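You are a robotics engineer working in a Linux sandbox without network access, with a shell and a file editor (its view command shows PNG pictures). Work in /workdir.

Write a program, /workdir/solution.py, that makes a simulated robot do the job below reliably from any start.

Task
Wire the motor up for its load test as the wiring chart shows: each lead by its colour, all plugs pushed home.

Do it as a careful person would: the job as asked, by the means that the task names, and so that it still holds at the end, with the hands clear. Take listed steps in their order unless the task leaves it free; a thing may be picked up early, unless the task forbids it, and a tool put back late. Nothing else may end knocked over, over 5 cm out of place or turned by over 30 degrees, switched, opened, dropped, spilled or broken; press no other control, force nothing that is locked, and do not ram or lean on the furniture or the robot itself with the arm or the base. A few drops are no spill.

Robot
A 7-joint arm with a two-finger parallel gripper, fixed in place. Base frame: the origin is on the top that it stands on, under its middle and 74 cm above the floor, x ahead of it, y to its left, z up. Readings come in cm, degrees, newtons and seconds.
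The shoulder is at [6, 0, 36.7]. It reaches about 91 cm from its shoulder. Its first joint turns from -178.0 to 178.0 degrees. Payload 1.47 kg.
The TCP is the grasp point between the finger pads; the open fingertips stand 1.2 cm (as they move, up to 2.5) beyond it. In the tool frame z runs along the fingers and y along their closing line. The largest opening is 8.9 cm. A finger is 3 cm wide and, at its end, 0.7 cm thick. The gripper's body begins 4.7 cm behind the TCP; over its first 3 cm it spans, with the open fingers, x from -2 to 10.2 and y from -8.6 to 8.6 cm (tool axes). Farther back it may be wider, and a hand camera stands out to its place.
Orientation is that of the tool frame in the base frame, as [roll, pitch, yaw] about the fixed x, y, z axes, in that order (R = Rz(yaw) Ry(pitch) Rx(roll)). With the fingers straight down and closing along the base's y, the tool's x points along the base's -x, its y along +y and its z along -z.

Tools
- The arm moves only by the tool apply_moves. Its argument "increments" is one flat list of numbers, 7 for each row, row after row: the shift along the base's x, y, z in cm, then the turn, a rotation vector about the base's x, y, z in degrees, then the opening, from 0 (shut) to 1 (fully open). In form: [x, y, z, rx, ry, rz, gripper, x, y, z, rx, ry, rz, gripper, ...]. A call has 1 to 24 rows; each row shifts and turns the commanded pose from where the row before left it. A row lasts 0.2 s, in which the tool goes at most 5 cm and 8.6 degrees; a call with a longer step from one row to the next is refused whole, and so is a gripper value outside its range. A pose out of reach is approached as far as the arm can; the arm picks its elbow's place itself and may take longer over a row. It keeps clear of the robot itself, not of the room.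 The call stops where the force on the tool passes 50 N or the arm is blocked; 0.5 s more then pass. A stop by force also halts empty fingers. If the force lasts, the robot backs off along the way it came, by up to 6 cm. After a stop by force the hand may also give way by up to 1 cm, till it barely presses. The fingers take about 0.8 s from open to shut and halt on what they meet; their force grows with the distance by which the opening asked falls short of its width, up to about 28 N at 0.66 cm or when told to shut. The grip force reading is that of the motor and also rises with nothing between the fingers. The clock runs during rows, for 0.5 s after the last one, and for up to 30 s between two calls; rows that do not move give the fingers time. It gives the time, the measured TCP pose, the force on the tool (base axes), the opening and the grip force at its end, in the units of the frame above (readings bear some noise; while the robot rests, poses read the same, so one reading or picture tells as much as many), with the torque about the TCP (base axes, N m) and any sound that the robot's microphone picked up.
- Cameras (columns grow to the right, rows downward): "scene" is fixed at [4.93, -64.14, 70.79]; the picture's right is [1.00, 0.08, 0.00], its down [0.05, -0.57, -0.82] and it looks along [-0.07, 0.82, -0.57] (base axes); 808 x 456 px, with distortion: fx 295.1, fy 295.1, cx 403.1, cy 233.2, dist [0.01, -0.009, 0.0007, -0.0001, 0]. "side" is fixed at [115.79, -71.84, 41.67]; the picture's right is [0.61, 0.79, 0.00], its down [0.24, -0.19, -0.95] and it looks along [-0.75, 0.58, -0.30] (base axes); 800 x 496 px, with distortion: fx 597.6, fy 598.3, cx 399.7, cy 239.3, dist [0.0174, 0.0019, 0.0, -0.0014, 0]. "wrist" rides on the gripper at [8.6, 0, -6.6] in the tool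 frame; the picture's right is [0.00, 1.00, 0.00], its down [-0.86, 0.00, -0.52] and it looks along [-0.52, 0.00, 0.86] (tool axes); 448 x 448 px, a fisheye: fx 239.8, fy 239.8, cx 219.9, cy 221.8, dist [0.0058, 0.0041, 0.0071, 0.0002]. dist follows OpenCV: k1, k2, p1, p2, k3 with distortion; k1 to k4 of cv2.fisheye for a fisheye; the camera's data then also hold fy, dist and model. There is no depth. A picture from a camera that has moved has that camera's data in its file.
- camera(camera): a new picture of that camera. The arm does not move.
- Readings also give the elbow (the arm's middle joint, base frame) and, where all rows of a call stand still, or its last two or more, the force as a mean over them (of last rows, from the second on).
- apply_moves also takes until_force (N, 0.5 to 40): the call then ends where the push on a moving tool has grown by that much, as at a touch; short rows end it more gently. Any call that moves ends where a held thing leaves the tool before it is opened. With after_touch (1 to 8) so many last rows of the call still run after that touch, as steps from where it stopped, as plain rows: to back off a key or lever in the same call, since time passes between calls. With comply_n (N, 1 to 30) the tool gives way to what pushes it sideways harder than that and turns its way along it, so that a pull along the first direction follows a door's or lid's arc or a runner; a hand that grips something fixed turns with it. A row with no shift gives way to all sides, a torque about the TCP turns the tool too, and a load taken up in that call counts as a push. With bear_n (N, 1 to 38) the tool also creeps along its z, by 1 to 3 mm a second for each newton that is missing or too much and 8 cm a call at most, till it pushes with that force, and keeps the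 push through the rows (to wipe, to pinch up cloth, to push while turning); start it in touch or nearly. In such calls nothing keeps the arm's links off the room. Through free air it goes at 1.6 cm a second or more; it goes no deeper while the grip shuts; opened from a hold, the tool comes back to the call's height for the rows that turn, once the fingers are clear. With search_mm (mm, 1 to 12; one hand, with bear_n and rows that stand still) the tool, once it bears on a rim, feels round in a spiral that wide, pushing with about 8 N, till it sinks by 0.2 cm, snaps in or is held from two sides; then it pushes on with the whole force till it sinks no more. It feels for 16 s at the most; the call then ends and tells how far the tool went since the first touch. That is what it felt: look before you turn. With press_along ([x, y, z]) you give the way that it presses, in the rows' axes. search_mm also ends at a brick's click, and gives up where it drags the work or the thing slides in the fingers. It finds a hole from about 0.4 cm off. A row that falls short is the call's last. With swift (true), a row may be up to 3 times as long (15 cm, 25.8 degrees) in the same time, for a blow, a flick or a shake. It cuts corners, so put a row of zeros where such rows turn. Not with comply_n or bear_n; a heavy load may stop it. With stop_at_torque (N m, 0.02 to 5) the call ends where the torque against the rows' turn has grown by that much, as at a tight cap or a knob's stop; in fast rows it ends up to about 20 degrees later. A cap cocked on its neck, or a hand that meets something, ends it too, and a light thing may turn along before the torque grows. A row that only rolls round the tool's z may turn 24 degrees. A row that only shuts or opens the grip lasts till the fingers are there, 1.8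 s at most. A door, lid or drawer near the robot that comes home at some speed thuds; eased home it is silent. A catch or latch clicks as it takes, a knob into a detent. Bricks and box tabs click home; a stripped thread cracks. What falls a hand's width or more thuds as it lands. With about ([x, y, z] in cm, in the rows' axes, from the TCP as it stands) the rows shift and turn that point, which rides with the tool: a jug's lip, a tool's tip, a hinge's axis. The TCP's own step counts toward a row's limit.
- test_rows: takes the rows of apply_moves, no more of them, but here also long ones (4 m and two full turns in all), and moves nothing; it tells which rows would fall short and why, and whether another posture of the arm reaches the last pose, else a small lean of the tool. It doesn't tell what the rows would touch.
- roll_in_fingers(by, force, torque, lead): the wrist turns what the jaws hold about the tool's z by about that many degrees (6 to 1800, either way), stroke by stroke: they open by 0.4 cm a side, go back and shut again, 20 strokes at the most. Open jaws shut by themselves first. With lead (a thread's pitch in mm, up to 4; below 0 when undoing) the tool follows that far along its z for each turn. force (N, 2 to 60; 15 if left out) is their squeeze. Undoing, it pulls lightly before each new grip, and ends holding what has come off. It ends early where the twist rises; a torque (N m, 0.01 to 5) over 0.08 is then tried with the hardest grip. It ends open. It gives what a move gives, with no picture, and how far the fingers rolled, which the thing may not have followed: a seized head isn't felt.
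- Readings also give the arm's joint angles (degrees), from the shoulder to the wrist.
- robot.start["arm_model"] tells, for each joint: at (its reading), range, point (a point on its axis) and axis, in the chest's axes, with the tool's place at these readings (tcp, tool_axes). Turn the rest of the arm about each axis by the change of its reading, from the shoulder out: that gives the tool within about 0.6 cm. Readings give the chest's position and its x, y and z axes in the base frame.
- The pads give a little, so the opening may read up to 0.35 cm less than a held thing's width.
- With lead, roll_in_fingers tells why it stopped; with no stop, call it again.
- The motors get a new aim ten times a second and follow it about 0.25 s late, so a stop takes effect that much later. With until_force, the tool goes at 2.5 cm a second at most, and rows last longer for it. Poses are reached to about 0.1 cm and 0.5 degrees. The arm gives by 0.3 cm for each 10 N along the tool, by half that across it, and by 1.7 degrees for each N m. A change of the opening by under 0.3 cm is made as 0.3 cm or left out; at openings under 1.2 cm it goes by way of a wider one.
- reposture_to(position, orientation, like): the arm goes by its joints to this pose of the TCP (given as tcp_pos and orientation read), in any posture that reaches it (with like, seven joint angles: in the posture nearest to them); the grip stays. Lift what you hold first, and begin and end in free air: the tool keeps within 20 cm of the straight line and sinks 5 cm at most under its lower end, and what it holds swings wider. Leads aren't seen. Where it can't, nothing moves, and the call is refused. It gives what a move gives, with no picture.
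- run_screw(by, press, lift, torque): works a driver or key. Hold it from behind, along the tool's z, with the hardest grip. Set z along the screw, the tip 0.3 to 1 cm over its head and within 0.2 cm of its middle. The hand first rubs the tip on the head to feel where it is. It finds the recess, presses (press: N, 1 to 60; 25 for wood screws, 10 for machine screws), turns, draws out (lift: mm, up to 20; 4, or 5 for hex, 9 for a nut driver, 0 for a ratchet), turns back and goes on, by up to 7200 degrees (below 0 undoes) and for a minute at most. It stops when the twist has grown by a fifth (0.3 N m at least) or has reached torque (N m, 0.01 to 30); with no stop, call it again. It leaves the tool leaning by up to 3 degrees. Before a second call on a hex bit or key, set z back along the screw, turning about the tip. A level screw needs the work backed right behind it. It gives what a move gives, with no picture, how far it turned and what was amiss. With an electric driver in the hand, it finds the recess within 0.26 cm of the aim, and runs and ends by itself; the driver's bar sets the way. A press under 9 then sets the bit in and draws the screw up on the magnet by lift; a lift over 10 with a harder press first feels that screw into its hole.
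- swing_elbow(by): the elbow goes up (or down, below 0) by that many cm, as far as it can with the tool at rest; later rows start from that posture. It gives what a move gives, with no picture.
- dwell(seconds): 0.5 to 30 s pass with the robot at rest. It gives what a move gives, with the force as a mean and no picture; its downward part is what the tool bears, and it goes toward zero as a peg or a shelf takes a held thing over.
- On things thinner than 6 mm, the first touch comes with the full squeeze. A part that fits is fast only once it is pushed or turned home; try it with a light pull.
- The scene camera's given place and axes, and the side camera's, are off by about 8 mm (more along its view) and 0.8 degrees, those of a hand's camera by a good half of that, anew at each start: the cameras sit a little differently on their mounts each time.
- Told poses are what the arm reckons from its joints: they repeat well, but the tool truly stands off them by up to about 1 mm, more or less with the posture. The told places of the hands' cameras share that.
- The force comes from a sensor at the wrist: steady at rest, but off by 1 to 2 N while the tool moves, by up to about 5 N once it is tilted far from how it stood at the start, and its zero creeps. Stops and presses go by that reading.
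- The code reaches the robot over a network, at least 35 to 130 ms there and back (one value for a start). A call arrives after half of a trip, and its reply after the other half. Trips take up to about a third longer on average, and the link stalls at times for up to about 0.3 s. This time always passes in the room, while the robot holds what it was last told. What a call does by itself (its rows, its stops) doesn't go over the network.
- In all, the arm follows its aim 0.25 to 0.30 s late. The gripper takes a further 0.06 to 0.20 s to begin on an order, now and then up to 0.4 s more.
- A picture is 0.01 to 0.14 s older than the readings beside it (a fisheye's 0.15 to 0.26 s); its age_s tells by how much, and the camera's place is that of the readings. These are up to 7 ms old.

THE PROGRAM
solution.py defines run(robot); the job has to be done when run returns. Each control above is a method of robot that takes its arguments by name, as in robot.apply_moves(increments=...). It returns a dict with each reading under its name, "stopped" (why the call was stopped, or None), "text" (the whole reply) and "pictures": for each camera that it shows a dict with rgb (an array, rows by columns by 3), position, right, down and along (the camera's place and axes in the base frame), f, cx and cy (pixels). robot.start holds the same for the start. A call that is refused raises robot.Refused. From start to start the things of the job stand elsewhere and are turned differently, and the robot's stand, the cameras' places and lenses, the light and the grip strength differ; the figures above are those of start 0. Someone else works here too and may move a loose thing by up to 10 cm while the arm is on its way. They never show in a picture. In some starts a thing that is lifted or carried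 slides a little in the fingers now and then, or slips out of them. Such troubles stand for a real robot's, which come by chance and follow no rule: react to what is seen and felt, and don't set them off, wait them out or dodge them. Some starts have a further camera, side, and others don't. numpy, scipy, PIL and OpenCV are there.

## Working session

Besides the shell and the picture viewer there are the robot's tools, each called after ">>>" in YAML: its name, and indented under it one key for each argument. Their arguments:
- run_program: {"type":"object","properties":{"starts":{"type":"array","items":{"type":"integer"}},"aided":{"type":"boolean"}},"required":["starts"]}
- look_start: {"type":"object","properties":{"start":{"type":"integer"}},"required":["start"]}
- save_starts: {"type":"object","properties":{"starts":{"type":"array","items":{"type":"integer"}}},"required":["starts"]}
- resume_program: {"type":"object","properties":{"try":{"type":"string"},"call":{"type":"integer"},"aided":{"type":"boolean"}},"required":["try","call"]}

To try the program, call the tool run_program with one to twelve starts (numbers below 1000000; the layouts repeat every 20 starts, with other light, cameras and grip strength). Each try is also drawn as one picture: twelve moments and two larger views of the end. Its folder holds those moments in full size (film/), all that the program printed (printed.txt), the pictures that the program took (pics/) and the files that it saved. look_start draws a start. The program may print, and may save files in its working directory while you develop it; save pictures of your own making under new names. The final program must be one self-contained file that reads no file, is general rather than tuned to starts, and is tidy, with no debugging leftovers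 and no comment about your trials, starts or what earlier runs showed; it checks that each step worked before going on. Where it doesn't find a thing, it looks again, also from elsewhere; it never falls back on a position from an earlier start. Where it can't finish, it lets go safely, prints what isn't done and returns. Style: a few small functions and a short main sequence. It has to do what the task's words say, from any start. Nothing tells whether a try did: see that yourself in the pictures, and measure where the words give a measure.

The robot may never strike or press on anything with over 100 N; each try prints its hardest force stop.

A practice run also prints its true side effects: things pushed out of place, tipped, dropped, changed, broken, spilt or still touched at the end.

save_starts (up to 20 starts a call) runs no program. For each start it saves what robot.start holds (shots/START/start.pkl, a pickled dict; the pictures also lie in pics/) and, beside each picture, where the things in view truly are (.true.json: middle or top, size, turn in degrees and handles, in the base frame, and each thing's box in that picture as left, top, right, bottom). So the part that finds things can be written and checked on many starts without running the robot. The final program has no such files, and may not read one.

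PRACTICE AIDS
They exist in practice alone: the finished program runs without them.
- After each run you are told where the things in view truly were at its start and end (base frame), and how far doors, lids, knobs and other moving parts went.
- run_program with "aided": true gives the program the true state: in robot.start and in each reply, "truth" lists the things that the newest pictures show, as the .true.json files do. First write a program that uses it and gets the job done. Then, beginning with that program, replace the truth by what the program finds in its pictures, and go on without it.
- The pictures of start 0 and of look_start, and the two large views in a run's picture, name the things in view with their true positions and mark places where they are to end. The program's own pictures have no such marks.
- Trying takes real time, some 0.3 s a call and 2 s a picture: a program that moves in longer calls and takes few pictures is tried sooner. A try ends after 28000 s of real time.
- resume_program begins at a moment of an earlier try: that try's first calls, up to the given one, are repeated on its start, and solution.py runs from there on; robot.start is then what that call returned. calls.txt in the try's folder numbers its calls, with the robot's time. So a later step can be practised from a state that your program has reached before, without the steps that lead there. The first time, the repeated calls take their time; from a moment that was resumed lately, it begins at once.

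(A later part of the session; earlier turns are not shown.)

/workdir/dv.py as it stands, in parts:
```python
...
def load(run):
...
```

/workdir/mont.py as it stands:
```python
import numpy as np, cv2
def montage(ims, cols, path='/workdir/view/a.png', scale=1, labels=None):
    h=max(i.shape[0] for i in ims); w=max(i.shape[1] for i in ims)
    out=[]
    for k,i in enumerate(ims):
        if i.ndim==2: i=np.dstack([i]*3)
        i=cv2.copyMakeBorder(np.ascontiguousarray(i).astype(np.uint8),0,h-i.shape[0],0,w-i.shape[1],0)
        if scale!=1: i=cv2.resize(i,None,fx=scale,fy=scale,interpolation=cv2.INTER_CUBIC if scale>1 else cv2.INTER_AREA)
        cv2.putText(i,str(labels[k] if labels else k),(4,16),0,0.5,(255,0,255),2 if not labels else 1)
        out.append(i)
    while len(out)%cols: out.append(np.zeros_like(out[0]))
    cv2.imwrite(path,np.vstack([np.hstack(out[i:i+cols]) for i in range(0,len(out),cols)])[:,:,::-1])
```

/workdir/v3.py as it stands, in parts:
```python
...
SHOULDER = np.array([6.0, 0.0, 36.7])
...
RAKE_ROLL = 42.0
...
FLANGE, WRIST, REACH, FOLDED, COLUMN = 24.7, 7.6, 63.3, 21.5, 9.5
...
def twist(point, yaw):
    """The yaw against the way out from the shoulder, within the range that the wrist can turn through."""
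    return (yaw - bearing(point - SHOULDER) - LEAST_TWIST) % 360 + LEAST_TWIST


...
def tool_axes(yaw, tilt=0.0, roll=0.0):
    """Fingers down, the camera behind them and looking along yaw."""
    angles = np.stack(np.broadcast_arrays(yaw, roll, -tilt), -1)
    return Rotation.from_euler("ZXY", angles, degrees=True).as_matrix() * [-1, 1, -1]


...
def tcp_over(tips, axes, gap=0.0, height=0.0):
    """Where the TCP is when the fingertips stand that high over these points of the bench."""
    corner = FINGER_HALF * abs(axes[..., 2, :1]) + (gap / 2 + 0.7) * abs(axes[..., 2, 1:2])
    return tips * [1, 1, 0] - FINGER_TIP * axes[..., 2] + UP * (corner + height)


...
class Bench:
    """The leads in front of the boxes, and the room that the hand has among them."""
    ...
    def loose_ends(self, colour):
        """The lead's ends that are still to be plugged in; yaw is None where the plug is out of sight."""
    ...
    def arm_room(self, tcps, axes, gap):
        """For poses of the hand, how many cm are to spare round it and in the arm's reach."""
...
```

```bash
cd /workdir && cat parts/p4.py
```

```text
def crowding(bench, end, tcp, axes, gap):
    """The cost of a grip for what else the fingers would meet there: other leads, or a loop of the same one."""
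    beside = tcp + np.array(list(product((-1.2, 0, 1.2), (-gap / 2 - 0.4, gap / 2 + 0.4), [FINGER_TIP]))) @ axes.T
    rooms = [bench.finger_room(end, tcp, axes, gap), distances(bench.cable[end.colour], beside).min() - 0.15]
    if gap == PLUG_GAP:
        rooms.append(distances(bench.flat_things(end), end.path[1:6]).min() - 0.35)
    elif end.anchor is not None:
        rooms.append((distances(end.anchor, tcp) - 7) / 10)
    return 0 if min(rooms) > 0 else 9 - 5 * min(rooms)


def within_leash(end, spot, places):
    """Whether a spot of the lead can be brought to these places while its other end stays in its socket."""
    if end.anchor is None:
        return np.full(len(places), True)
    leash = max(np.linalg.norm(end.path[spot] - end.anchor), (len(end.path) - spot) / 2 - 7)
    return np.linalg.norm(places - end.anchor, axis=1) < leash


def cable_spots(end):
    """The places along a lead's path that are bare cable."""
    return range(12, min(len(end.path) - (11 if end.anchor is None else 3), 70), 3)


def clear_spots(bench, end):
    """Fronts, yaws and costs of the places near its socket where a plug could be laid and then taken well."""
    hole = hole_of(bench.panels, end.socket) * [1, 1, 0]
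    grid = np.array(list(product(range(-21, -4, 2), range(-18, 19, 2), range(-90, 91, 30))), float)
    fronts, yaws = hole + (grid * [1, 1, 0]) @ bench.row.axes.T, bench.row.yaw + grid[:, 2]
    poses, bodies = plug_grip(fronts, yaws), fronts[:, None] - np.linspace(-1.5, 4.5, 7)[:, None] * heading(yaws)[:, None]
    room = np.min([bench.arm_room(*poses, PLUG_GAP) - 0.5, bench.finger_room(end, *poses, PLUG_GAP),
                   distances(bench.flat_things(end), bodies).min(1) - 0.3,
                   distances(bench.raised[end.colour], bodies).min(1) - 2.5], 0)
    bend = abs(wrap(yaws - bearing(fronts - end.path[min(30, len(end.path) - 1)]))) + abs(wrap(yaws - end.yaw)) / 2
    costs = (2 * np.maximum(1.2 - room, 0) + 0.003 * bend + 0.02 * distances(end.path[0], fronts)
             + 0.02 * distances(hole, fronts) + 50 * ~within_leash(end, 0, fronts))
    best = np.argsort(costs)[:200]
    return fronts[best], yaws[best], costs[best]


def plan_plug_in(bench, end):
    """The grip with which a plug goes straight from where it lies into its socket."""
    tcp, axes = plug_grip(end.path[0], end.yaw)
    if bench.arm_room(tcp, axes, PLUG_GAP) > 0 and lean(tcp, axes)[0] - bench.row.yaw < 170:
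        yield Grip(crowding(bench, end, tcp, axes, PLUG_GAP), plug_in, end, tcp, axes, PLUG_GAP, None)


def plan_move(bench, end):
    """Grips that take a plug to a clear spot: upright and above the cables round it, or leaning for more reach."""
    fronts, yaws, costs = clear_spots(bench, end)
    turns = wrap(yaws - end.yaw)
    for yaw, tilt in product((end.yaw, end.yaw + 180), (0, 20, -20, -35)):
        axes = tool_axes(yaw, tilt)
        tips = end.path[0] - PLUG_BODY / 2 * heading(end.yaw) + 1.9 * axes[:, 2]
        tcp = tcp_over(tips, axes, height=GRIP_Z if tilt else CABLE_TOP + 0.02)
        if bench.arm_room(tcp, axes, PLUG_GAP) < 0:
            continue
        targets = fronts + level_axes(turns[:, None]) @ (tcp - end.path[0] * [1, 1, 0])
        fine = (abs(turns) < 150) & (abs(twist(targets, yaw + turns) - twist(tcp, yaw) - turns) < 90)
        for share, lift in ((0.25, CARRY_Z), (0.5, CARRY_Z), (0.75, CARRY_Z), (1, 0)):
            way = tcp + share * (targets - tcp) + lift * UP
            fine &= bench.arm_room(way, tool_axes(yaw + share * turns, tilt), PLUG_GAP) > 0
        if fine.any():
            best = fine.argmax()
            yield Grip(costs[best] + 0.01 * abs(tilt) + crowding(bench, end, tcp, axes, PLUG_GAP), move, end,
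                       tcp, axes, PLUG_GAP, (targets[best], tool_axes(yaw + turns[best], tilt)))


def plan_drag(bench, end):
    """Pulls on the cable, which make the plug trail along to where the hand can get at it."""
    angles, pulls = (grid.ravel() for grid in np.meshgrid(np.arange(-105, 106, 15), np.arange(4, 19, 2)))
    for spot, flip in product(cable_spots(end), (0, 180)):
        point, yaw = end.path[spot], bearing(end.path[spot - 3] - end.path[spot + 3]) + flip
        tcp, axes = tcp_over(point, tool_axes(yaw)), tool_axes(yaw)
        if bench.arm_room(tcp, axes, CABLE_GAP) < 0:
            continue
        length = np.linalg.norm(end.path[0] - point) + (3 if end.yaw is None else 0)
        ways = bearing(point - end.path[0]) + angles
        targets = tcp + pulls[:, None] * heading(ways)
        yaws = ways + 180 - 2 * np.degrees(np.arctan(np.tan(np.radians(angles / 2)) * np.exp(-pulls / max(length, 4))))
        plugs = targets + (length - PLUG_BODY / 2) * heading(yaws)
        fine = (bench.arm_room(targets, tool_axes(yaws + flip), CABLE_GAP) > 0) & within_leash(end, spot, targets)
        fine &= (abs(twist(targets, yaws + flip) - twist(tcp, yaw)) < 150) & (bench.out(targets) < BENCH_DEPTH - 6)
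        room = np.min([bench.out(plugs) - 9, 23 - abs(distances(SHOULDER, plugs) - 50), distances(end.path[3], plugs) - 5,
                       distances(bench.tall_things(end), plugs) - 4], 0)
        way = distances(bench.tall_things(end), np.linspace(tcp, targets, 9)[1:]).min(0) - 2.5
        costs = 0.08 * pulls + 0.1 * length + 0.005 * abs(angles) + np.maximum(-room, 0) / 2 + np.maximum(-way, 0)
        if fine.any():
            best = np.where(fine, costs, np.inf).argmin()
            yield Grip(costs[best] + crowding(bench, end, tcp, axes, CABLE_GAP), drag, end, tcp, axes, CABLE_GAP,
                       (targets[best], tool_axes(yaws[best] + flip)))


def plan_rake(bench, end):
    """Strokes of the shut fingers that bring a lead away from the panels."""
    ahead, axes = bench.row.axes[:, 0], tool_axes(bench.row.yaw + 90, 0, -RAKE_ROLL)
    for spot in cable_spots(end):
        out = bench.out(end.path[spot])
        tcp = tcp_over(end.path[spot] + 1.35 * ahead, axes)
        target = tcp - (10 - out) * ahead
        if out < 7 and bench.arm_room(np.array([tcp, target]), np.array([axes, axes]), 0).min() > 0:
            yield Grip(0.06 * spot + crowding(bench, end, tcp, axes, 0), rake, end, tcp, axes, 0, (target, axes))


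def unplug_grip(bench, socket, end=None):
    """The grip that takes a plug out of its socket and lays it on the open bench."""
    hole, panel = hole_of(bench.panels, socket), bench.panels[socket[0]]
    tcp, axes = plug_grip(hole - bench.plugged[socket] * panel.axes[:, 0], panel.yaw)
    return Grip(0, unplug, end or End(None, socket, None, None, None), tcp + UP * (SOCKET_Z - PLUG_WIDTH / 2), axes, PLUG_GAP,
                plug_grip(hole - 14 * panel.axes[:, 0], panel.yaw))


def plan_unplug(bench, end):
    """The last resort: the lead's other plug comes out again and draws the lead away from the panels."""
    return [unplug_grip(bench, socket, end) for socket in CHART[end.colour] if socket in bench.plugged]


def best_grip(bench, end, tried):
    """The simplest way to get on with an end; a grip counts for less each time that it has been tried."""
    plans = ((0, plan_plug_in), (3, plan_move), (7, plan_drag), (8.5, plan_rake), (18, plan_unplug))
    grips = []
    for effort, plan in plans[2 * (end.yaw is None):]:
        for grip in plan(bench, end) if all(effort < known.cost for known in grips) else ():
            earlier = [old.tcp for old in tried if old.use is grip.use and old.end[:2] == end[:2]]
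            grips.append(grip._replace(cost=effort + grip.cost + sum(1 + 4 * (distances(grip.tcp, at) < 2.5) for at in earlier)))
    if grips:
        # A plug that the hand cannot get at is seen to before other leads hem it in.
        urgent = all(grip.use not in (plug_in, move) for grip in grips)
        # A plug waits for the other one of its lead if it would come to hang over that.
        apart = distances(end.path[-1], hole_of(bench.panels, end.socket)) if end.anchor is None else 20
        best = min(grips, key=lambda grip: grip.cost)
        return best._replace(cost=best.cost + (-30 if urgent else 0.6 * max(17 - apart, 0) + 0.01 * apart))


def choose_grip(bench, tried):
    """What to do next; the short leads go in before the long ones."""
    for socket, short in bench.plugged.items():
        if short > 0.35 and sum(old.use is unplug and old.end.socket == socket for old in tried) < 2:
            return unplug_grip(bench, socket)
    grips = [best_grip(bench, end, tried) for colour in CHART for end in bench.loose_ends(colour)]
    return min(filter(None, grips), key=lambda grip: grip.cost + 5 * list(CHART).index(grip.end.colour), default=None)


def aim(bench, picture, grip):
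    """The pose of a grip, set right by a close picture."""
    end, tcp, axes = grip.end, None, grip.axes
    if grip.gap == PLUG_GAP:
        front, level = at_height(end.path[0], PLUG_WIDTH / 2), level_axes(end.yaw)
        values, misfit = fit_plug(picture, bench.row, end.colour, front, level, [1, 1, 0.001, 20, 0.01])
        dbg('aim', end.colour, values, 'misfit', misfit)
        if misfit < 0.25:
            tcp, axes = front + level @ values[:3] + level_axes(values[3]) @ (grip.tcp - front), level_axes(values[3]) @ axes
    else:
        cable = Bench(bench.panels, [picture], bench.plugged).cable[end.colour]
        part = cable[distances(grip.tcp, cable) < 1.6]
        if len(part) > 50:
            tcp = at_height(part.mean(0), grip.tcp[2])
    if tcp is None or bench.arm_room(tcp, axes, grip.gap) < -0.7:
        raise Trouble(f"the {end.colour} lead does not lie as it seemed to")
    return tcp, axes


def come_down(arm, tcp, axes):
    if not arm.go(tcp + 1.5 * UP, axes, until_force=5):
        arm.go(tcp, axes, stride=0.2, until_force=3)
    dbg('down', arm.position - tcp, arm.reply['contact_force'], arm.reply['joint angles'])
    if np.linalg.norm(arm.position - tcp) > 0.35:
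        raise Trouble("the fingers did not get all the way down")


def shut(arm, gap):
    """Shuts the fingers and checks that they hold a plug, or a cable, as the gap suits."""
    arm.set_gap(0)
    dbg('gap', arm.gap)
    if not (1.1 < arm.gap < 2.0 if gap == PLUG_GAP else 0.1 < arm.gap < 1.0):
        arm.set_gap(gap)
        raise Trouble("the fingers missed the lead")


def take(arm, bench, grip):
    arm.set_gap(grip.gap)
    arm.travel(grip.tcp + CARRY_Z * UP, grip.axes)
    come_down(arm, *aim(bench, arm.look(), grip))
    shut(arm, grip.gap)


def carry(arm, position, axes):
    if arm.go(position, axes, until_force=7):
        raise Trouble("the lead is caught")


def lay_down(arm, tcp, axes):
    """Sets the held plug on the bench and opens the fingers."""
    carry(arm, tcp + CARRY_Z * UP, axes)
    if not arm.go(tcp + 1.5 * UP, axes, until_force=5):
        arm.go(tcp, axes, stride=0.2, until_force=2)
    arm.set_gap(PLUG_GAP)


def move(arm, bench, grip):
    take(arm, bench, grip)
    carry(arm, arm.position + CARRY_Z * UP, arm.axes)
    lay_down(arm, *grip.target)


def drag(arm, bench, grip):
    take(arm, bench, grip)
    carry(arm, arm.position + 2 * UP, grip.axes)
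    carry(arm, grip.target[0] + 2 * UP, grip.target[1])


def rake(arm, bench, grip):
    arm.set_gap(0)
    arm.travel(grip.tcp + CARRY_Z * UP, grip.axes)
    come_down(arm, grip.tcp + 0.05 * UP, grip.axes)
    carry(arm, arm.position + 0.12 * UP, grip.axes)
    carry(arm, at_height(grip.target[0], arm.position[2]), grip.axes)
    carry(arm, arm.position + 1.5 * grip.axes[:, 2] * [1, 1, -1], grip.axes)


def unplug(arm, bench, grip):
    arm.set_gap(grip.gap)
    arm.travel(grip.tcp + CARRY_Z * UP, grip.axes)
    come_down(arm, grip.tcp, grip.axes)
    shut(arm, grip.gap)
    arm.shift(-4 * bench.row.axes[:, 0], stride=0.4)
    lay_down(arm, *grip.target)


def held_plug(position, axes):
    """The front and axes of a plug that sits in the fingers as it was taken from the bare bench."""
    level = axes @ tool_axes(0, TILT).T
    return position + level @ (UP * PLUG_WIDTH / 2 - plug_grip(np.zeros(3), 0)[0]), level


def press_in(arm, hole, ahead, pin):
    """Pushes the pin at the hole, giving way to the side, and tells whether it snapped home; if not, backs off."""
    arm.rows([], hold=3)
    start, rest, rest_torque = arm.position, np.array(arm.reply["mean force"]), np.array(arm.reply["ft_torque"])
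    force, moment, arm.heard = np.zeros(3), np.zeros(3), ""
    for _ in range(24):
        push = -force @ ahead
        step = (-push / 26 if "snap" in arm.heard else 0.3) * ahead + 0.03 * (force + push * ahead)
        turn = np.clip(8 * (moment - (moment @ ahead) * ahead), -1.5, 1.5)
        arm.rows([np.r_[step, turn]], hold=2, about=(hole - arm.position).tolist())
        force = arm.reply["mean force"] - rest
        moment = arm.reply["ft_torque"] - rest_torque - np.cross(hole + 0.4 * ahead - arm.position, force) / 100
        depth = (arm.position + arm.axes @ pin - hole) @ ahead
        dbg('  push' if "snap" not in arm.heard or step @ ahead > 0.29 else '  relax', depth, force @ level_axes(bearing(ahead)), moment, arm.heard)
        if "snap" in arm.heard:
            if -force @ ahead < 5:
                break
        elif -force @ ahead > (28 if depth > 0.6 else 9) or depth > PLUG_PIN + 0.8:
            break
    if "snap" not in arm.heard:
        arm.shift(((start - arm.position) @ ahead + force @ ahead / 12) * ahead, stride=0.6)
    return "snap" in arm.heard


def insert(arm, bench, end):
    """Sees how the plug sits in the fingers, then feels for the socket until the plug snaps home."""
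    hole, frame = hole_of(bench.panels, end.socket), bench.panels[end.socket[0]].axes
    picture, (front, level), ahead = arm.look(), held_plug(arm.position, arm.axes), frame[:, 0]
    (_, left, up, _, pitch), misfit = fit_plug(picture, bench.row, end.colour, front, level, [0.002, 0.3, 1, 0.01, 20])
    # The picture tells the height less well than the fingers do, so a small rise counts only in part.
    rise = up - 0.65 * np.clip(up, -0.3, 0.3) + PLUG_PIN * np.radians(pitch)
    dbg('held', np.array([left, up, pitch]), 'rise', rise, 'misfit', misfit)
    if misfit > 0.15 or abs(rise) > 0.7 or not -12 < pitch < 9:
        return False
    pin = (front + level @ [PLUG_PIN, 0.85 * left, rise] - arm.position) @ arm.axes
    axes = tool_axes(bearing(ahead), TILT - min(pitch * (abs(pitch) > 5), 3))
    for aside, above in POKES:
        dbg('poke', aside, above)
        carry(arm, hole + frame @ [-0.5, aside, above] - axes @ pin, axes)
        if press_in(arm, hole, ahead, pin):
            return True
    return False


def plug_in(arm, bench, grip):
    end, hole = grip.end, hole_of(bench.panels, grip.end.socket)
    yaw, ahead = bench.panels[end.socket[0]].yaw, bench.panels[end.socket[0]].axes[:, 0]
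    axes = tool_axes(yaw, TILT)
    home = hole - held_plug(np.zeros(3), axes)[0]
    take(arm, bench, grip)
    carry(arm, arm.position + CARRY_Z * UP, arm.axes)
    carry(arm, arm.position - max(9 - bench.out(arm.position), 0) * ahead, arm.axes)
    carry(arm, home - 7 * ahead + 3 * UP, axes)
    carry(arm, home - 3 * ahead, axes)
    if insert(arm, bench, end):
        arm.set_gap(PLUG_GAP)
        arm.shift(-0.5 * ahead)
        return
    fronts, yaws, _ = clear_spots(bench, end)
    carry(arm, home - 7 * ahead + 3 * UP, axes)
    lay_down(arm, *plug_grip(fronts[0], yaws[0]))
    raise Trouble(f"the {end.colour} plug did not go in")


def let_go(arm):
    """Lays down what the fingers hold and lifts the hand, working it loose if a cable hangs on it."""
    if arm.grip == 0 and arm.gap > 0.1:
        arm.shift(UP * (tcp_over(arm.position, arm.axes, height=0.2)[2] - arm.position[2]), stride=0.4, until_force=3)
        arm.set_gap(PLUG_GAP if arm.gap > 1 else CABLE_GAP)
    low = arm.position
    for gap in (0, 4, 0, 4):
        if not arm.shift(UP * max(TRAVEL_Z - arm.position[2], 0.1), until_force=5):
            return
        dbg('NOTE hooked', arm.position, arm.reply['contact_force'])
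        arm.go(low + 0.5 * UP, arm.axes, until_force=5)
        arm.set_gap(gap)


def survey(arm, panels):
    """Pictures from above of the bench and the sockets."""
    row, pictures = panels["meter"], []
    for place in sorted(row.point(np.array([-23, -1, 20]), TRAVEL_Z, 4.5), key=lambda p: np.linalg.norm(p - arm.position)):
        while np.linalg.norm((place - SHOULDER)[:2]) < 25:
            place = place - 0.5 * row.axes[:, 1]
        arm.travel(place, tool_axes(row.yaw, -10))
        pictures.append(arm.look())
    return pictures


def plugs_in_sockets(panels, pictures, grips):
    """For each socket that has been tried and now holds its plug, how far that stands short of home."""
    found = {}
    for colour, socket in {grip.end[:2] for grip in grips if grip.use is plug_in}:
        hole = hole_of(panels, socket)
        picture = min(pictures, key=lambda p: np.linalg.norm(p.position - hole))
        values, misfit = fit_plug(picture, panels["meter"], colour, hole, panels[socket[0]].axes, [2, 0.05, 0.02, 3, 1])
        body = hole - np.linspace(1.7, 2.8, 6)[:, None] * panels[socket[0]].axes[:, 0]
        shown = picture.sample(colour_shares(picture, panels["meter"])[colour], body).max()
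        dbg('  seen', socket, values, misfit, shown)
        if shown > 0.5 and misfit < 0.4 and -values[0] < PLUG_PIN:
            found[socket] = -values[0]
    return found


def run(robot):
    arm = Arm(robot)
    panels = find_panels(arm)
    KEEP['mount'] = arm.mount; KEEP['panels'] = {n: [*p.middle[:2], p.yaw] for n, p in panels.items()}; KEEP['steps'] = []
    tried, plugged = [], {}
    for _ in range(45):
        try:
            pictures = survey(arm, panels)
            plugged = plugs_in_sockets(panels, pictures, tried)
            KEEP['steps'].append([SPY.n, dict(plugged), None])
            bench = Bench(panels, pictures, plugged)
            grip = choose_grip(bench, tried)
            if not grip:
                break
            tried.append(grip)
            KEEP['steps'][-1][2] = (grip.end.colour, grip.tcp, 0, grip.target)
            dbg('GRIP', grip.end.colour, grip.use.__name__, grip.end.socket, 'cost', grip.cost, grip.tcp, lean(grip.tcp, grip.axes), 'n', len(plugged))
            grip.use(arm, bench, grip)
        except Trouble as trouble:
            dbg('TROUBLE', trouble)
        let_go(arm)
    dbg('END', len(plugged))
```

```bash
cd /workdir && cat parts/dev.py && cat t10.py summ.py steps.py pk.py && ls; ls tries 2>/dev/null | tail -30
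```

```text
import pickle, time
_run = run
LOG = []
class _Spy:
    def __init__(s, robot):
        s._r, s.start, s.Refused, s.n = robot, robot.start, robot.Refused, 0
    def __getattr__(s, name):
        def call(**k):
            r = getattr(s._r, name)(**k)
            s.n += 1
            LOG.append((s.n, name, k, r))
            return r
        return call
def run(robot):
    global SPY
    SPY = _Spy(robot)
    t = time.process_time()
    try:
        _run(SPY)
    finally:
        pickle.dump((LOG, KEEP), open('log.pkl', 'wb'))
        open('dbg.txt', 'w').write('\n'.join(DBG) + f'\ncpu {time.process_time() - t:.0f}\n')
KEEP = {}
DBG = []
def dbg(*a):
    DBG.append(f'[{SPY.n}] ' + ' '.join(str(np.round(x, 2).tolist()) if isinstance(x, (np.ndarray, float, np.floating)) else str(x) for x in a))
import sys,time
from dv import *
# offline planner check on recorded surveys
ims=[];lab=[]
for run,sel in (('016_start0',[0,4,11]),('016_start1',[0,1,2,10]),('016_start2',[0]),('016_start3',[0]),('016_start5',[0])):
    LOG,KEEP,panels,pics=load(run)
    for i in sel:
        n,plugged,g=KEEP['steps'][i]; plugged=dict.fromkeys(plugged,0)
        t=time.time()
        b=Bench(panels,[p for p in pics if p.n<=n][-3:],plugged)
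        im,px=draw_bench(b,panels['meter'])
        txt=''
        for c in CHART:
            for e in b.loose_ends(c):
                g=best_grip(b,e,[])
                if not g: txt+=f' {c[0]}:none'; continue
                txt+=f' {c[0]}:{g.use.__name__[:4]}{g.cost:.1f}'+(f'/{lean(g.tcp,g.axes)[1]:.0f}' if g.use is move else '')
                col={plug_in:(255,255,255),move:(0,255,255)}.get(g.use,(255,0,255))
                cv2.circle(im,tuple(px(g.tcp).tolist()),12,col,2)
                if g.target:
                    cv2.arrowedLine(im,tuple(px(g.tcp).tolist()),tuple(px(g.target[0]).tolist()),col,2)
                    if g.use is move:
                        y=e.yaw+bearing(g.target[1][:,0])-bearing(g.axes[:,0])
                        cv2.line(im,tuple(px(g.target[0]-2*heading(y)).tolist()),tuple(px(g.target[0]+3*heading(y)).tolist()),RGB[c],5)
        print(run,i,txt,f'{time.time()-t:.1f}s')
        ims.append(im);lab.append(f'{run[4:]} {i}')
montage(ims,3,scale=0.5,labels=lab)
import sys,glob,re,collections
for d in sorted(glob.glob(f'/workdir/runs/{sys.argv[1]}_start*'),key=lambda d:int(d.split('start')[1])):
    try: L=open(d+'/dbg.txt').read().split('\n')
    except Exception as e: print(d,e); continue
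    out=[]
    for l in L:
        if 'GRIP' in l:
            w=l.split(); out.append(w[2][0].upper() if w[3]=='plug_in' else w[2][0]+{'rake':'~','move':'','drag':'>','unplug':'<'}[w[3]])
        elif 'poke' in l: out[-1]+='.'
        elif 'TROUBLE' in l:
            t='!'+l.split(']')[0][1:]+':'+l.split('TROUBLE')[1].strip().replace('the ','')[:34]
            if out and out[-1].split(':')[-1]==t.split(':')[-1]: continue
            out.append(t)
        elif 'NOTE refused' in l and int(l[1:l.index(']')])<60: pass
        elif 'END' in l or 'NOTE' in l or 'cpu' in l: out.append(l[:42].replace('NOTE ',''))
    print(d.split('/')[-1],' '.join(out))
import sys
from dv import *
def steps(run,sel=None,cols=3,scale=0.5):
    LOG,KEEP,panels,pics=load(run)
    ims=[];lab=[]
    for i,(n,plugged,g) in enumerate(KEEP['steps']):
        if sel and i not in sel: continue
        ps=[p for p in pics if p.n<=n][-3:]
        b=Bench(panels,ps,plugged)
        im,px=draw_bench(b,panels['meter'])
        for name,p in panels.items():
            cv2.polylines(im,[px([p.point(-p.width/2,0),p.point(p.width/2,0)])],False,(255,255,255),2)
        for name,label in plugged: cv2.circle(im,tuple(px(panels[name].socket(label)).tolist()),7,(255,255,255),-1)
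        if g:
            cv2.circle(im,tuple(px(g[1]).tolist()),12,(255,0,255),3)
            if g[3]: cv2.arrowedLine(im,tuple(px(g[1]).tolist()),tuple(px(g[3][0]).tolist()),(255,0,255),2)
        ims.append(im);lab.append(f'{i} @{n}')
    montage(ims,cols,scale=scale,labels=lab)
if __name__=='__main__':
    steps(sys.argv[1],[int(a) for a in sys.argv[2:]] or None)
import sys,re,glob
# one line per insertion that took more than `least` pokes
least=int(sys.argv[2]) if len(sys.argv)>2 else 1
for d in sorted(glob.glob(f'/workdir/runs/{sys.argv[1]}_start*')):
    cur=None;recs=[]
    for l in open(d+'/dbg.txt'):
        if 'GRIP' in l or 'NOTE short' in l: cur={'h':' '.join(l.split()[:6]).replace('GRIP ','').replace('plug_in ',''),'p':[]}; recs.append(cur)
        elif cur is None: continue
        elif ' gap ' in l: cur['h']+=' gap '+l.split()[-1]
        elif 'held [' in l: cur['h']+=' '+l[l.index('['  ,2):].strip()
        elif 'poke' in l: cur['p'].append([l.split('poke')[1].strip()])
        elif 'push' in l and cur['p']:
            a=re.findall(r'-?\d+\.\d+',l); cur['p'][-1][1:]=[f'd{a[0]} F{float(a[1]):.0f},{float(a[2]):.0f},{float(a[3]):.0f}'+(' SNAP' if 'snap' in l else '')]
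    for r in recs:
        if len(r['p'])>least: print(d[-10:],r['h'],'\n     ',' | '.join(' '.join(p) for p in r['p']))
__pycache__
all.pkl
build.sh
cal0.pkl
dv.py
geo.py
head.py
inhand.pkl
jt.py
mont.py
parts
parts_v2
pics
pk.py
runs
shots
solution.py
start0
steps.py
summ.py
t1.py
t10.py
t11.py
t2.py
t3.py
t4.py
t5.py
t6.py
t7.py
t8.py
t9.py
v1.py
v3.py
view
```

```bash
cd /workdir && cat dv.py && python summ.py 018 && cat > t12.py <<'E'
from dv import *
LOG,KEEP,panels,pics=load('018_start14')
for i in (0,len(KEEP['steps'])-1):
    n,plugged,g=KEEP['steps'][i]
    b=Bench(panels,[p for p in pics if p.n<=n][-3:],plugged)
    for e in b.loose_ends('yellow'):
        print(i,e.socket,e.yaw,len(e.path),np.round(e.path[0],1),b.out(e.path[0]).round(2))
        ahead, axes = b.row.axes[:, 0], tool_axes(b.row.yaw + 90, 0, -RAKE_ROLL)
        for spot in range(0,len(e.path),3):
            out=b.out(e.path[spot]); tcp=tcp_over(e.path[spot]+1.35*ahead,axes); target=tcp-(10-out)*ahead
            fl=tcp-FLANGE*axes[:,2]-SHOULDER; al=fl@axes[:,2]
            print('  ',spot,np.round(e.path[spot],1),round(out,2),b.arm_room(np.array([tcp,target]),np.array([axes,axes]),0).round(2), 'reach',round(REACH-np.hypot(al,np.sqrt(fl@fl-al**2)-WRIST),1),'twist',twist(tcp,b.row.yaw+90).round())
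E
python t12.py; python steps.py 018_start14 0 1 2
```

```text
import pickle,time,glob,os
for f in ('p1','p2','p3','p4'):
    if os.path.exists(f'/workdir/parts/{f}.py'): exec(compile(open(f'/workdir/parts/{f}.py').read(),f,'exec'))
from mont import *
def dbg(*a): pass
def load(run):
    LOG,KEEP=pickle.load(open(f'/workdir/runs/{run}/log.pkl','rb'))
    panels={n:Panel(n,*v) for n,v in KEEP['panels'].items()} if 'panels' in KEEP else None
    pics=[]
    for n,name,k,r in LOG:
        if name=='camera' and 'wrist' in r['pictures']:
            p=Picture(r['pictures']['wrist'],KEEP.get('mount',np.zeros(6))); p.n=n; p.truth=r.get('truth'); p.last=last; pics.append(p)
        elif 'tcp_pos' in r: last=r
    return LOG,KEEP,panels,pics
RGB={'red':(255,40,40),'yellow':(240,210,0),'blue':(50,110,255),'green':(0,200,0)}
def draw_bench(b,row,k=0.7):
    im=np.tensordot(b.shares,np.array(list(RGB.values())),1).clip(0,255).astype(np.uint8)
    im=np.ascontiguousarray(cv2.copyMakeBorder(im,30,4,0,0,0,value=(60,60,60)))
    def px(p):
        l=(np.asarray(p)-row.middle)@row.axes
        return np.stack([(-l[...,1]+56)/CELL,(-l[...,0]-0.6)/CELL+30],-1).astype(np.int32)
    cv2.polylines(im,[px([[14,23,0],[14,-13.5,0],[-14,-13.5,0]])],False,(128,128,128))
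    for r in (24,70): cv2.polylines(im,[px(SHOULDER+r*heading(np.arange(-120,30,3)))],False,(80,80,80))
    for c in RGB:
        for f,y in b.plugs[c]:
            cv2.arrowedLine(im,tuple(px(f-3.2*heading(y)).tolist()),tuple(px(f+1.6*heading(y)).tolist()),(255,255,255),1,tipLength=.2)
    return im,px
018_start6 r~ r~ r~ r> b> g> [158] refused [21.31, -15.31, 20.03]  R. R. Y. B. b B......... !461:blue plug did not go in b B. G. Y !584:fingers did not get all way down y Y. G. [703] END 8 cpu 84
018_start7 r~ y> g> R. r R. Y. B. b B. y> y Y. G. G. [544] END 8 cpu 48
018_start8 r~ !65:lead is caught r> y~ y> b> b~ r R. R. Y. y Y. B. B. G. G. [547] END 8 cpu 50
018_start9 r~ y> g> R. R. y> Y. Y. B. B. G. G. [471] END 8 cpu 38
018_start10 r~ !71:lead is caught r> y> b> R. y Y. y r R. y !345:fingers did not get all way down B. y> y Y. b b G. G. b> b B. [695] END 8 cpu 79
018_start11 y~ y~ y> b~ b> r !171:arm was stopped: stopped in row 2: r g> R. Y. r> b> R. Y. b B. G. G. b~ !588:lead is caught b~ b> b~ b> b> b> B. [761] END 8 cpu 113
018_start12 r~ b> g> R. R.. Y. Y. B. B. G. !400:arm was stopped: stopped in row 1: g> G. G. [513] END 8 cpu 36
018_start13 r> b> R. R. y> Y. Y. B. G. G. b> b B. [504] END 8 cpu 47
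018_start14 r> g> R. r r r> r r> R. B. B. G. G. [471] END 6 cpu 37
018_start15 r> y~ y> R. R. Y. y y Y. B. B. G. G. [496] END 8 cpu 35
018_start16 r~ r~ r> y~ y~ y~ y> R. r R. y Y. B. B. y> y Y. G. G !587:lead is caught g> g> G. [685] END 8 cpu 80
018_start17 r~ r~ !84:lead is caught r~ r> !119:fingers did not get all way down r> !136:fingers did not get all way down r> b> b~ R. r R. B. y> y Y. B. y> Y. G. G. [630] END 8 cpu 77
0 ('motor', 'L') 1.0266603059239865 67 [ 82.9 -13.9   0.5] 1.86
   0 [ 82.9 -13.9   0.5] 1.86 [-13.51 -16.86] reach -13.5 twist 190.0
   3 [ 81.6 -14.2   0.5] 2.14 [-12.42 -15.71] reach -12.4 twist 191.0
   6 [ 80.4 -14.2   0.5] 2.09 [-11.26 -14.62] reach -11.3 twist 191.0
   9 [ 79.  -14.    0.5] 1.91 [ -9.93 -13.41] reach -9.9 twist 191.0
   12 [ 77.5 -14.1   0.5] 2.0 [ -8.62 -12.12] reach -8.6 twist 191.0
   15 [ 76.  -14.4   0.5] 2.39 [ -7.49 -10.89] reach -7.5 twist 192.0
   18 [ 74.6 -14.8   0.5] 2.79 [-6.37 -9.66] reach -6.4 twist 192.0
   21 [ 73.1 -15.1   0.5] 3.08 [-5.2  -8.42] reach -5.2 twist 193.0
   24 [ 71.6 -15.2   0.5] 3.2 [-3.94 -7.17] reach -3.9 twist 193.0
   27 [ 70.2 -15.    0.5] 2.94 [-2.55 -5.94] reach -2.5 twist 193.0
   30 [ 68.9 -14.3   0.5] 2.23 [-1.09 -4.85] reach -1.1 twist 193.0
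   33 [ 67.5 -13.7   0.5] 1.63 [-0.55 -3.71] reach 0.4 twist 193.0
   36 [ 66.  -13.3   0.5] 1.28 [-0.89 -2.52] reach 1.8 twist 193.0
   39 [ 64.6 -13.    0.5] 0.95 [-1.22 -1.34] reach 3.2 twist 193.0
   42 [ 63.1 -12.8   0.5] 0.74 [-1.43 -0.15] reach 4.6 twist 193.0
   45 [ 61.6 -12.7   0.5] 0.7 [-1.47  1.05] reach 5.9 twist 193.0
   48 [ 60.1 -12.8   0.5] 0.79 [-1.38  2.23] reach 7.1 twist 194.0
   51 [ 58.6 -13.1   0.5] 1.05 [-1.12  3.38] reach 8.2 twist 194.0
   54 [ 57.2 -13.3   0.5] 1.33 [-0.84  4.52] reach 9.3 twist 195.0
   57 [ 55.7 -13.4   0.5] 1.39 [-0.78  5.66] reach 10.5 twist 195.0
   60 [ 54.3 -13.3   0.5] 1.25 [-0.92  6.68] reach 11.7 twist 196.0
   63 [ 53.  -13.3   0.5] 1.3 [-0.87  7.68] reach 12.8 twist 196.0
   66 [ 51.8 -13.1   0.5] 1.1 [-1.07  7.83] reach 13.8 twist 196.0
0 ('meter', 'OUT') 179.64092938215066 67 [ 51.8 -13.4   0.5] 1.38
   0 [ 51.8 -13.4   0.5] 1.38 [-0.79  7.83] reach 13.7 twist 197.0
   3 [ 53.1 -13.2   0.5] 1.19 [-0.99  7.59] reach 12.7 twist 196.0
   6 [ 54.4 -13.3   0.5] 1.25 [-0.92  6.6 ] reach 11.6 twist 196.0
   9 [ 55.8 -13.4   0.5] 1.39 [-0.78  5.54] reach 10.4 twist 195.0
   12 [ 57.3 -13.3   0.5] 1.31 [-0.86  4.4 ] reach 9.2 twist 195.0
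   15 [ 58.8 -13.    0.5] 1.01 [-1.16  3.27] reach 8.1 twist 194.0
   18 [ 60.3 -12.8   0.5] 0.78 [-1.39  2.11] reach 7.0 twist 193.0
   21 [ 61.8 -12.7   0.5] 0.7 [-1.47  0.93] reach 5.7 twist 193.0
   24 [ 63.3 -12.8   0.5] 0.74 [-1.43 -0.27] reach 4.4 twist 193.0
   27 [ 64.7 -13.    0.5] 1.0 [-1.17 -1.45] reach 3.1 twist 193.0
   30 [ 66.2 -13.3   0.5] 1.3 [-0.87 -2.64] reach 1.7 twist 193.0
   33 [ 67.6 -13.7   0.5] 1.68 [-0.49 -3.83] reach 0.2 twist 193.0
   36 [ 69.  -14.3   0.5] 2.3 [-1.23 -4.95] reach -1.2 twist 193.0
   39 [ 70.3 -15.    0.5] 2.98 [-2.69 -6.06] reach -2.7 twist 193.0
   42 [ 71.8 -15.2   0.5] 3.2 [-4.08 -7.29] reach -4.1 twist 193.0
   45 [ 73.3 -15.1   0.5] 3.04 [-5.31 -8.54] reach -5.3 twist 193.0
   48 [ 74.7 -14.8   0.5] 2.75 [-6.49 -9.78] reach -6.5 twist 192.0
   51 [ 76.2 -14.4   0.5] 2.35 [ -7.61 -11.01] reach -7.6 twist 192.0
   54 [ 77.6 -14.    0.5] 1.97 [ -8.75 -12.25] reach -8.7 twist 191.0
   57 [ 79.1 -14.    0.5] 1.96 [-10.07 -13.52] reach -10.1 twist 191.0
   60 [ 80.5 -14.1   0.5] 2.01 [-11.32 -14.7 ] reach -11.3 twist 191.0
   63 [ 81.8 -13.7   0.5] 1.61 [-12.41 -15.89] reach -12.4 twist 190.0
   66 [ 83.  -13.7   0.5] 1.67 [-13.51 -16.93] reach -13.5 twist 190.0
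13 ('motor', 'L') 1.0422066930655258 67 [ 82.9 -13.9   0.5] 1.86
   0 [ 82.9 -13.9   0.5] 1.86 [-13.48 -16.83] reach -13.5 twist 190.0
   3 [ 81.6 -13.8   0.5] 1.79 [-12.3  -15.72] reach -12.3 twist 191.0
   6 [ 80.4 -14.    0.5] 1.95 [-11.24 -14.65] reach -11.2 twist 191.0
   9 [ 79.  -13.9   0.5] 1.87 [ -9.97 -13.46] reach -10.0 twist 191.0
   12 [ 77.5 -14.1   0.5] 2.01 [ -8.69 -12.18] reach -8.7 twist 191.0
   15 [ 76.1 -14.4   0.5] 2.39 [ -7.55 -10.94] reach -7.5 twist 192.0
   18 [ 74.6 -14.8   0.5] 2.78 [-6.42 -9.71] reach -6.4 twist 192.0
   21 [ 73.2 -15.1   0.5] 3.08 [-5.25 -8.47] reach -5.3 twist 193.0
   24 [ 71.7 -15.2   0.5] 3.19 [-3.99 -7.21] reach -4.0 twist 193.0
   27 [ 70.2 -15.    0.5] 2.92 [-2.59 -5.99] reach -2.6 twist 193.0
   30 [ 68.9 -14.3   0.5] 2.3 [-1.13 -4.85] reach -1.1 twist 193.0
   33 [ 67.5 -13.7   0.5] 1.65 [-1.08 -3.74] reach 0.3 twist 193.0
   36 [ 66.1 -13.3   0.5] 1.29 [-0.88 -2.55] reach 1.8 twist 193.0
   39 [ 64.6 -13.    0.5] 0.95 [-1.22 -1.37] reach 3.2 twist 193.0
   42 [ 63.1 -12.8   0.5] 0.72 [-1.45 -0.18] reach 4.5 twist 193.0
   45 [ 61.6 -12.7   0.5] 0.71 [-1.46  1.02] reach 5.8 twist 193.0
   48 [ 60.1 -12.8   0.5] 0.79 [-1.38  2.2 ] reach 7.1 twist 194.0
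   51 [ 58.7 -13.1   0.5] 1.03 [-1.14  3.35] reach 8.2 twist 194.0
   54 [ 57.2 -13.3   0.5] 1.33 [-0.84  4.48] reach 9.3 twist 195.0
   57 [ 55.7 -13.4   0.5] 1.39 [-0.78  5.61] reach 10.5 twist 195.0
   60 [ 54.4 -13.2   0.5] 1.21 [-0.96  4.32] reach 11.7 twist 196.0
   63 [ 53.2 -13.2   0.5] 1.2 [-0.97  3.12] reach 12.6 twist 196.0
   66 [ 52.  -13.3   0.5] 1.24 [-0.93  2.46] reach 13.5 twist 196.0
13 ('meter', 'OUT') 179.75393021548805 66 [ 51.8 -13.4   0.5] 1.38
   0 [ 51.8 -13.4   0.5] 1.38 [-0.79  2.23] reach 13.6 twist 197.0
   3 [ 53.1 -13.1   0.5] 1.09 [-1.08  3.07] reach 12.8 twist 196.0
   6 [ 54.5 -13.3   0.5] 1.25 [-0.92  4.41] reach 11.6 twist 196.0
   9 [ 55.9 -13.4   0.5] 1.41 [-0.76  5.51] reach 10.3 twist 195.0
   12 [ 57.3 -13.3   0.5] 1.31 [-0.86  4.39] reach 9.2 twist 195.0
   15 [ 58.8 -13.    0.5] 0.98 [-1.19  3.25] reach 8.1 twist 194.0
   18 [ 60.3 -12.8   0.5] 0.78 [-1.39  2.1 ] reach 7.0 twist 193.0
   21 [ 61.8 -12.7   0.5] 0.7 [-1.47  0.91] reach 5.7 twist 193.0
   24 [ 63.3 -12.8   0.5] 0.74 [-1.43 -0.28] reach 4.4 twist 193.0
   27 [ 64.7 -13.    0.5] 0.98 [-1.19 -1.47] reach 3.0 twist 193.0
   30 [ 66.2 -13.3   0.5] 1.3 [-0.87 -2.66] reach 1.6 twist 193.0
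   33 [ 67.6 -13.7   0.5] 1.7 [-1.08 -3.83] reach 0.2 twist 193.0
   36 [ 69.  -14.4   0.5] 2.35 [-1.25 -4.95] reach -1.3 twist 193.0
   39 [ 70.3 -15.    0.5] 2.98 [-2.72 -6.08] reach -2.7 twist 193.0
   42 [ 71.8 -15.2   0.5] 3.19 [-4.1  -7.32] reach -4.1 twist 193.0
   45 [ 73.3 -15.1   0.5] 3.06 [-5.36 -8.58] reach -5.4 twist 193.0
   48 [ 74.8 -14.8   0.5] 2.75 [-6.52 -9.81] reach -6.5 twist 192.0
   51 [ 76.2 -14.4   0.5] 2.36 [ -7.64 -11.05] reach -7.6 twist 192.0
   54 [ 77.7 -14.    0.5] 1.97 [ -8.78 -12.28] reach -8.8 twist 191.0
   57 [ 79.2 -13.9   0.5] 1.84 [-10.07 -13.57] reach -10.1 twist 191.0
   60 [ 80.5 -13.6   0.5] 1.54 [-11.17 -14.73] reach -11.2 twist 190.0
   63 [ 81.8 -13.6   0.5] 1.49 [-12.37 -15.9 ] reach -12.4 twist 190.0
```

View /workdir/view/a.png

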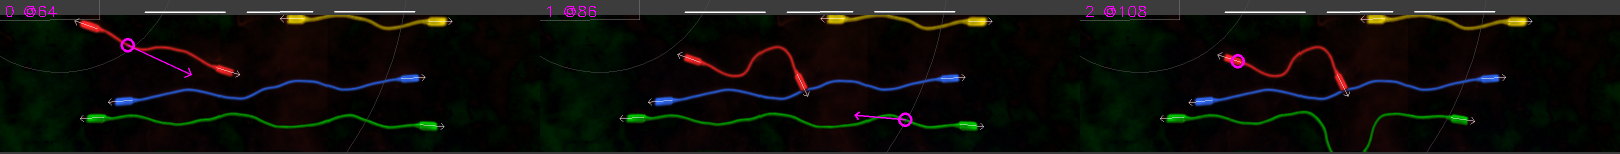

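```bash
cd /workdir && cat mont.py && cat > t13.py <<'E'
from dv import *
LOG,KEEP,panels,pics=load('018_start14')
ims=[cv2.resize(np.clip(p.rgb*1.2,0,255).astype(np.uint8),None,fx=1.5,fy=1.5) for p in (pics[4],pics[6],pics[7],pics[9])]
montage(ims,2,scale=1)
E
python t13.py
```

```text
import numpy as np, cv2
def montage(ims, cols, path='/workdir/view/a.png', scale=1, labels=None):
    h=max(i.shape[0] for i in ims); w=max(i.shape[1] for i in ims)
    out=[]
    for k,i in enumerate(ims):
        if i.ndim==2: i=np.dstack([i]*3)
        i=cv2.copyMakeBorder(np.ascontiguousarray(i).astype(np.uint8),0,h-i.shape[0],0,w-i.shape[1],0)
        if scale!=1: i=cv2.resize(i,None,fx=scale,fy=scale,interpolation=cv2.INTER_CUBIC if scale>1 else cv2.INTER_AREA)
        cv2.putText(i,str(labels[k] if labels else k),(4,16),0,0.5,(255,0,255),2 if not labels else 1)
        out.append(i)
    while len(out)%cols: out.append(np.zeros_like(out[0]))
    cv2.imwrite(path,np.vstack([np.hstack(out[i:i+cols]) for i in range(0,len(out),cols)])[:,:,::-1])
```

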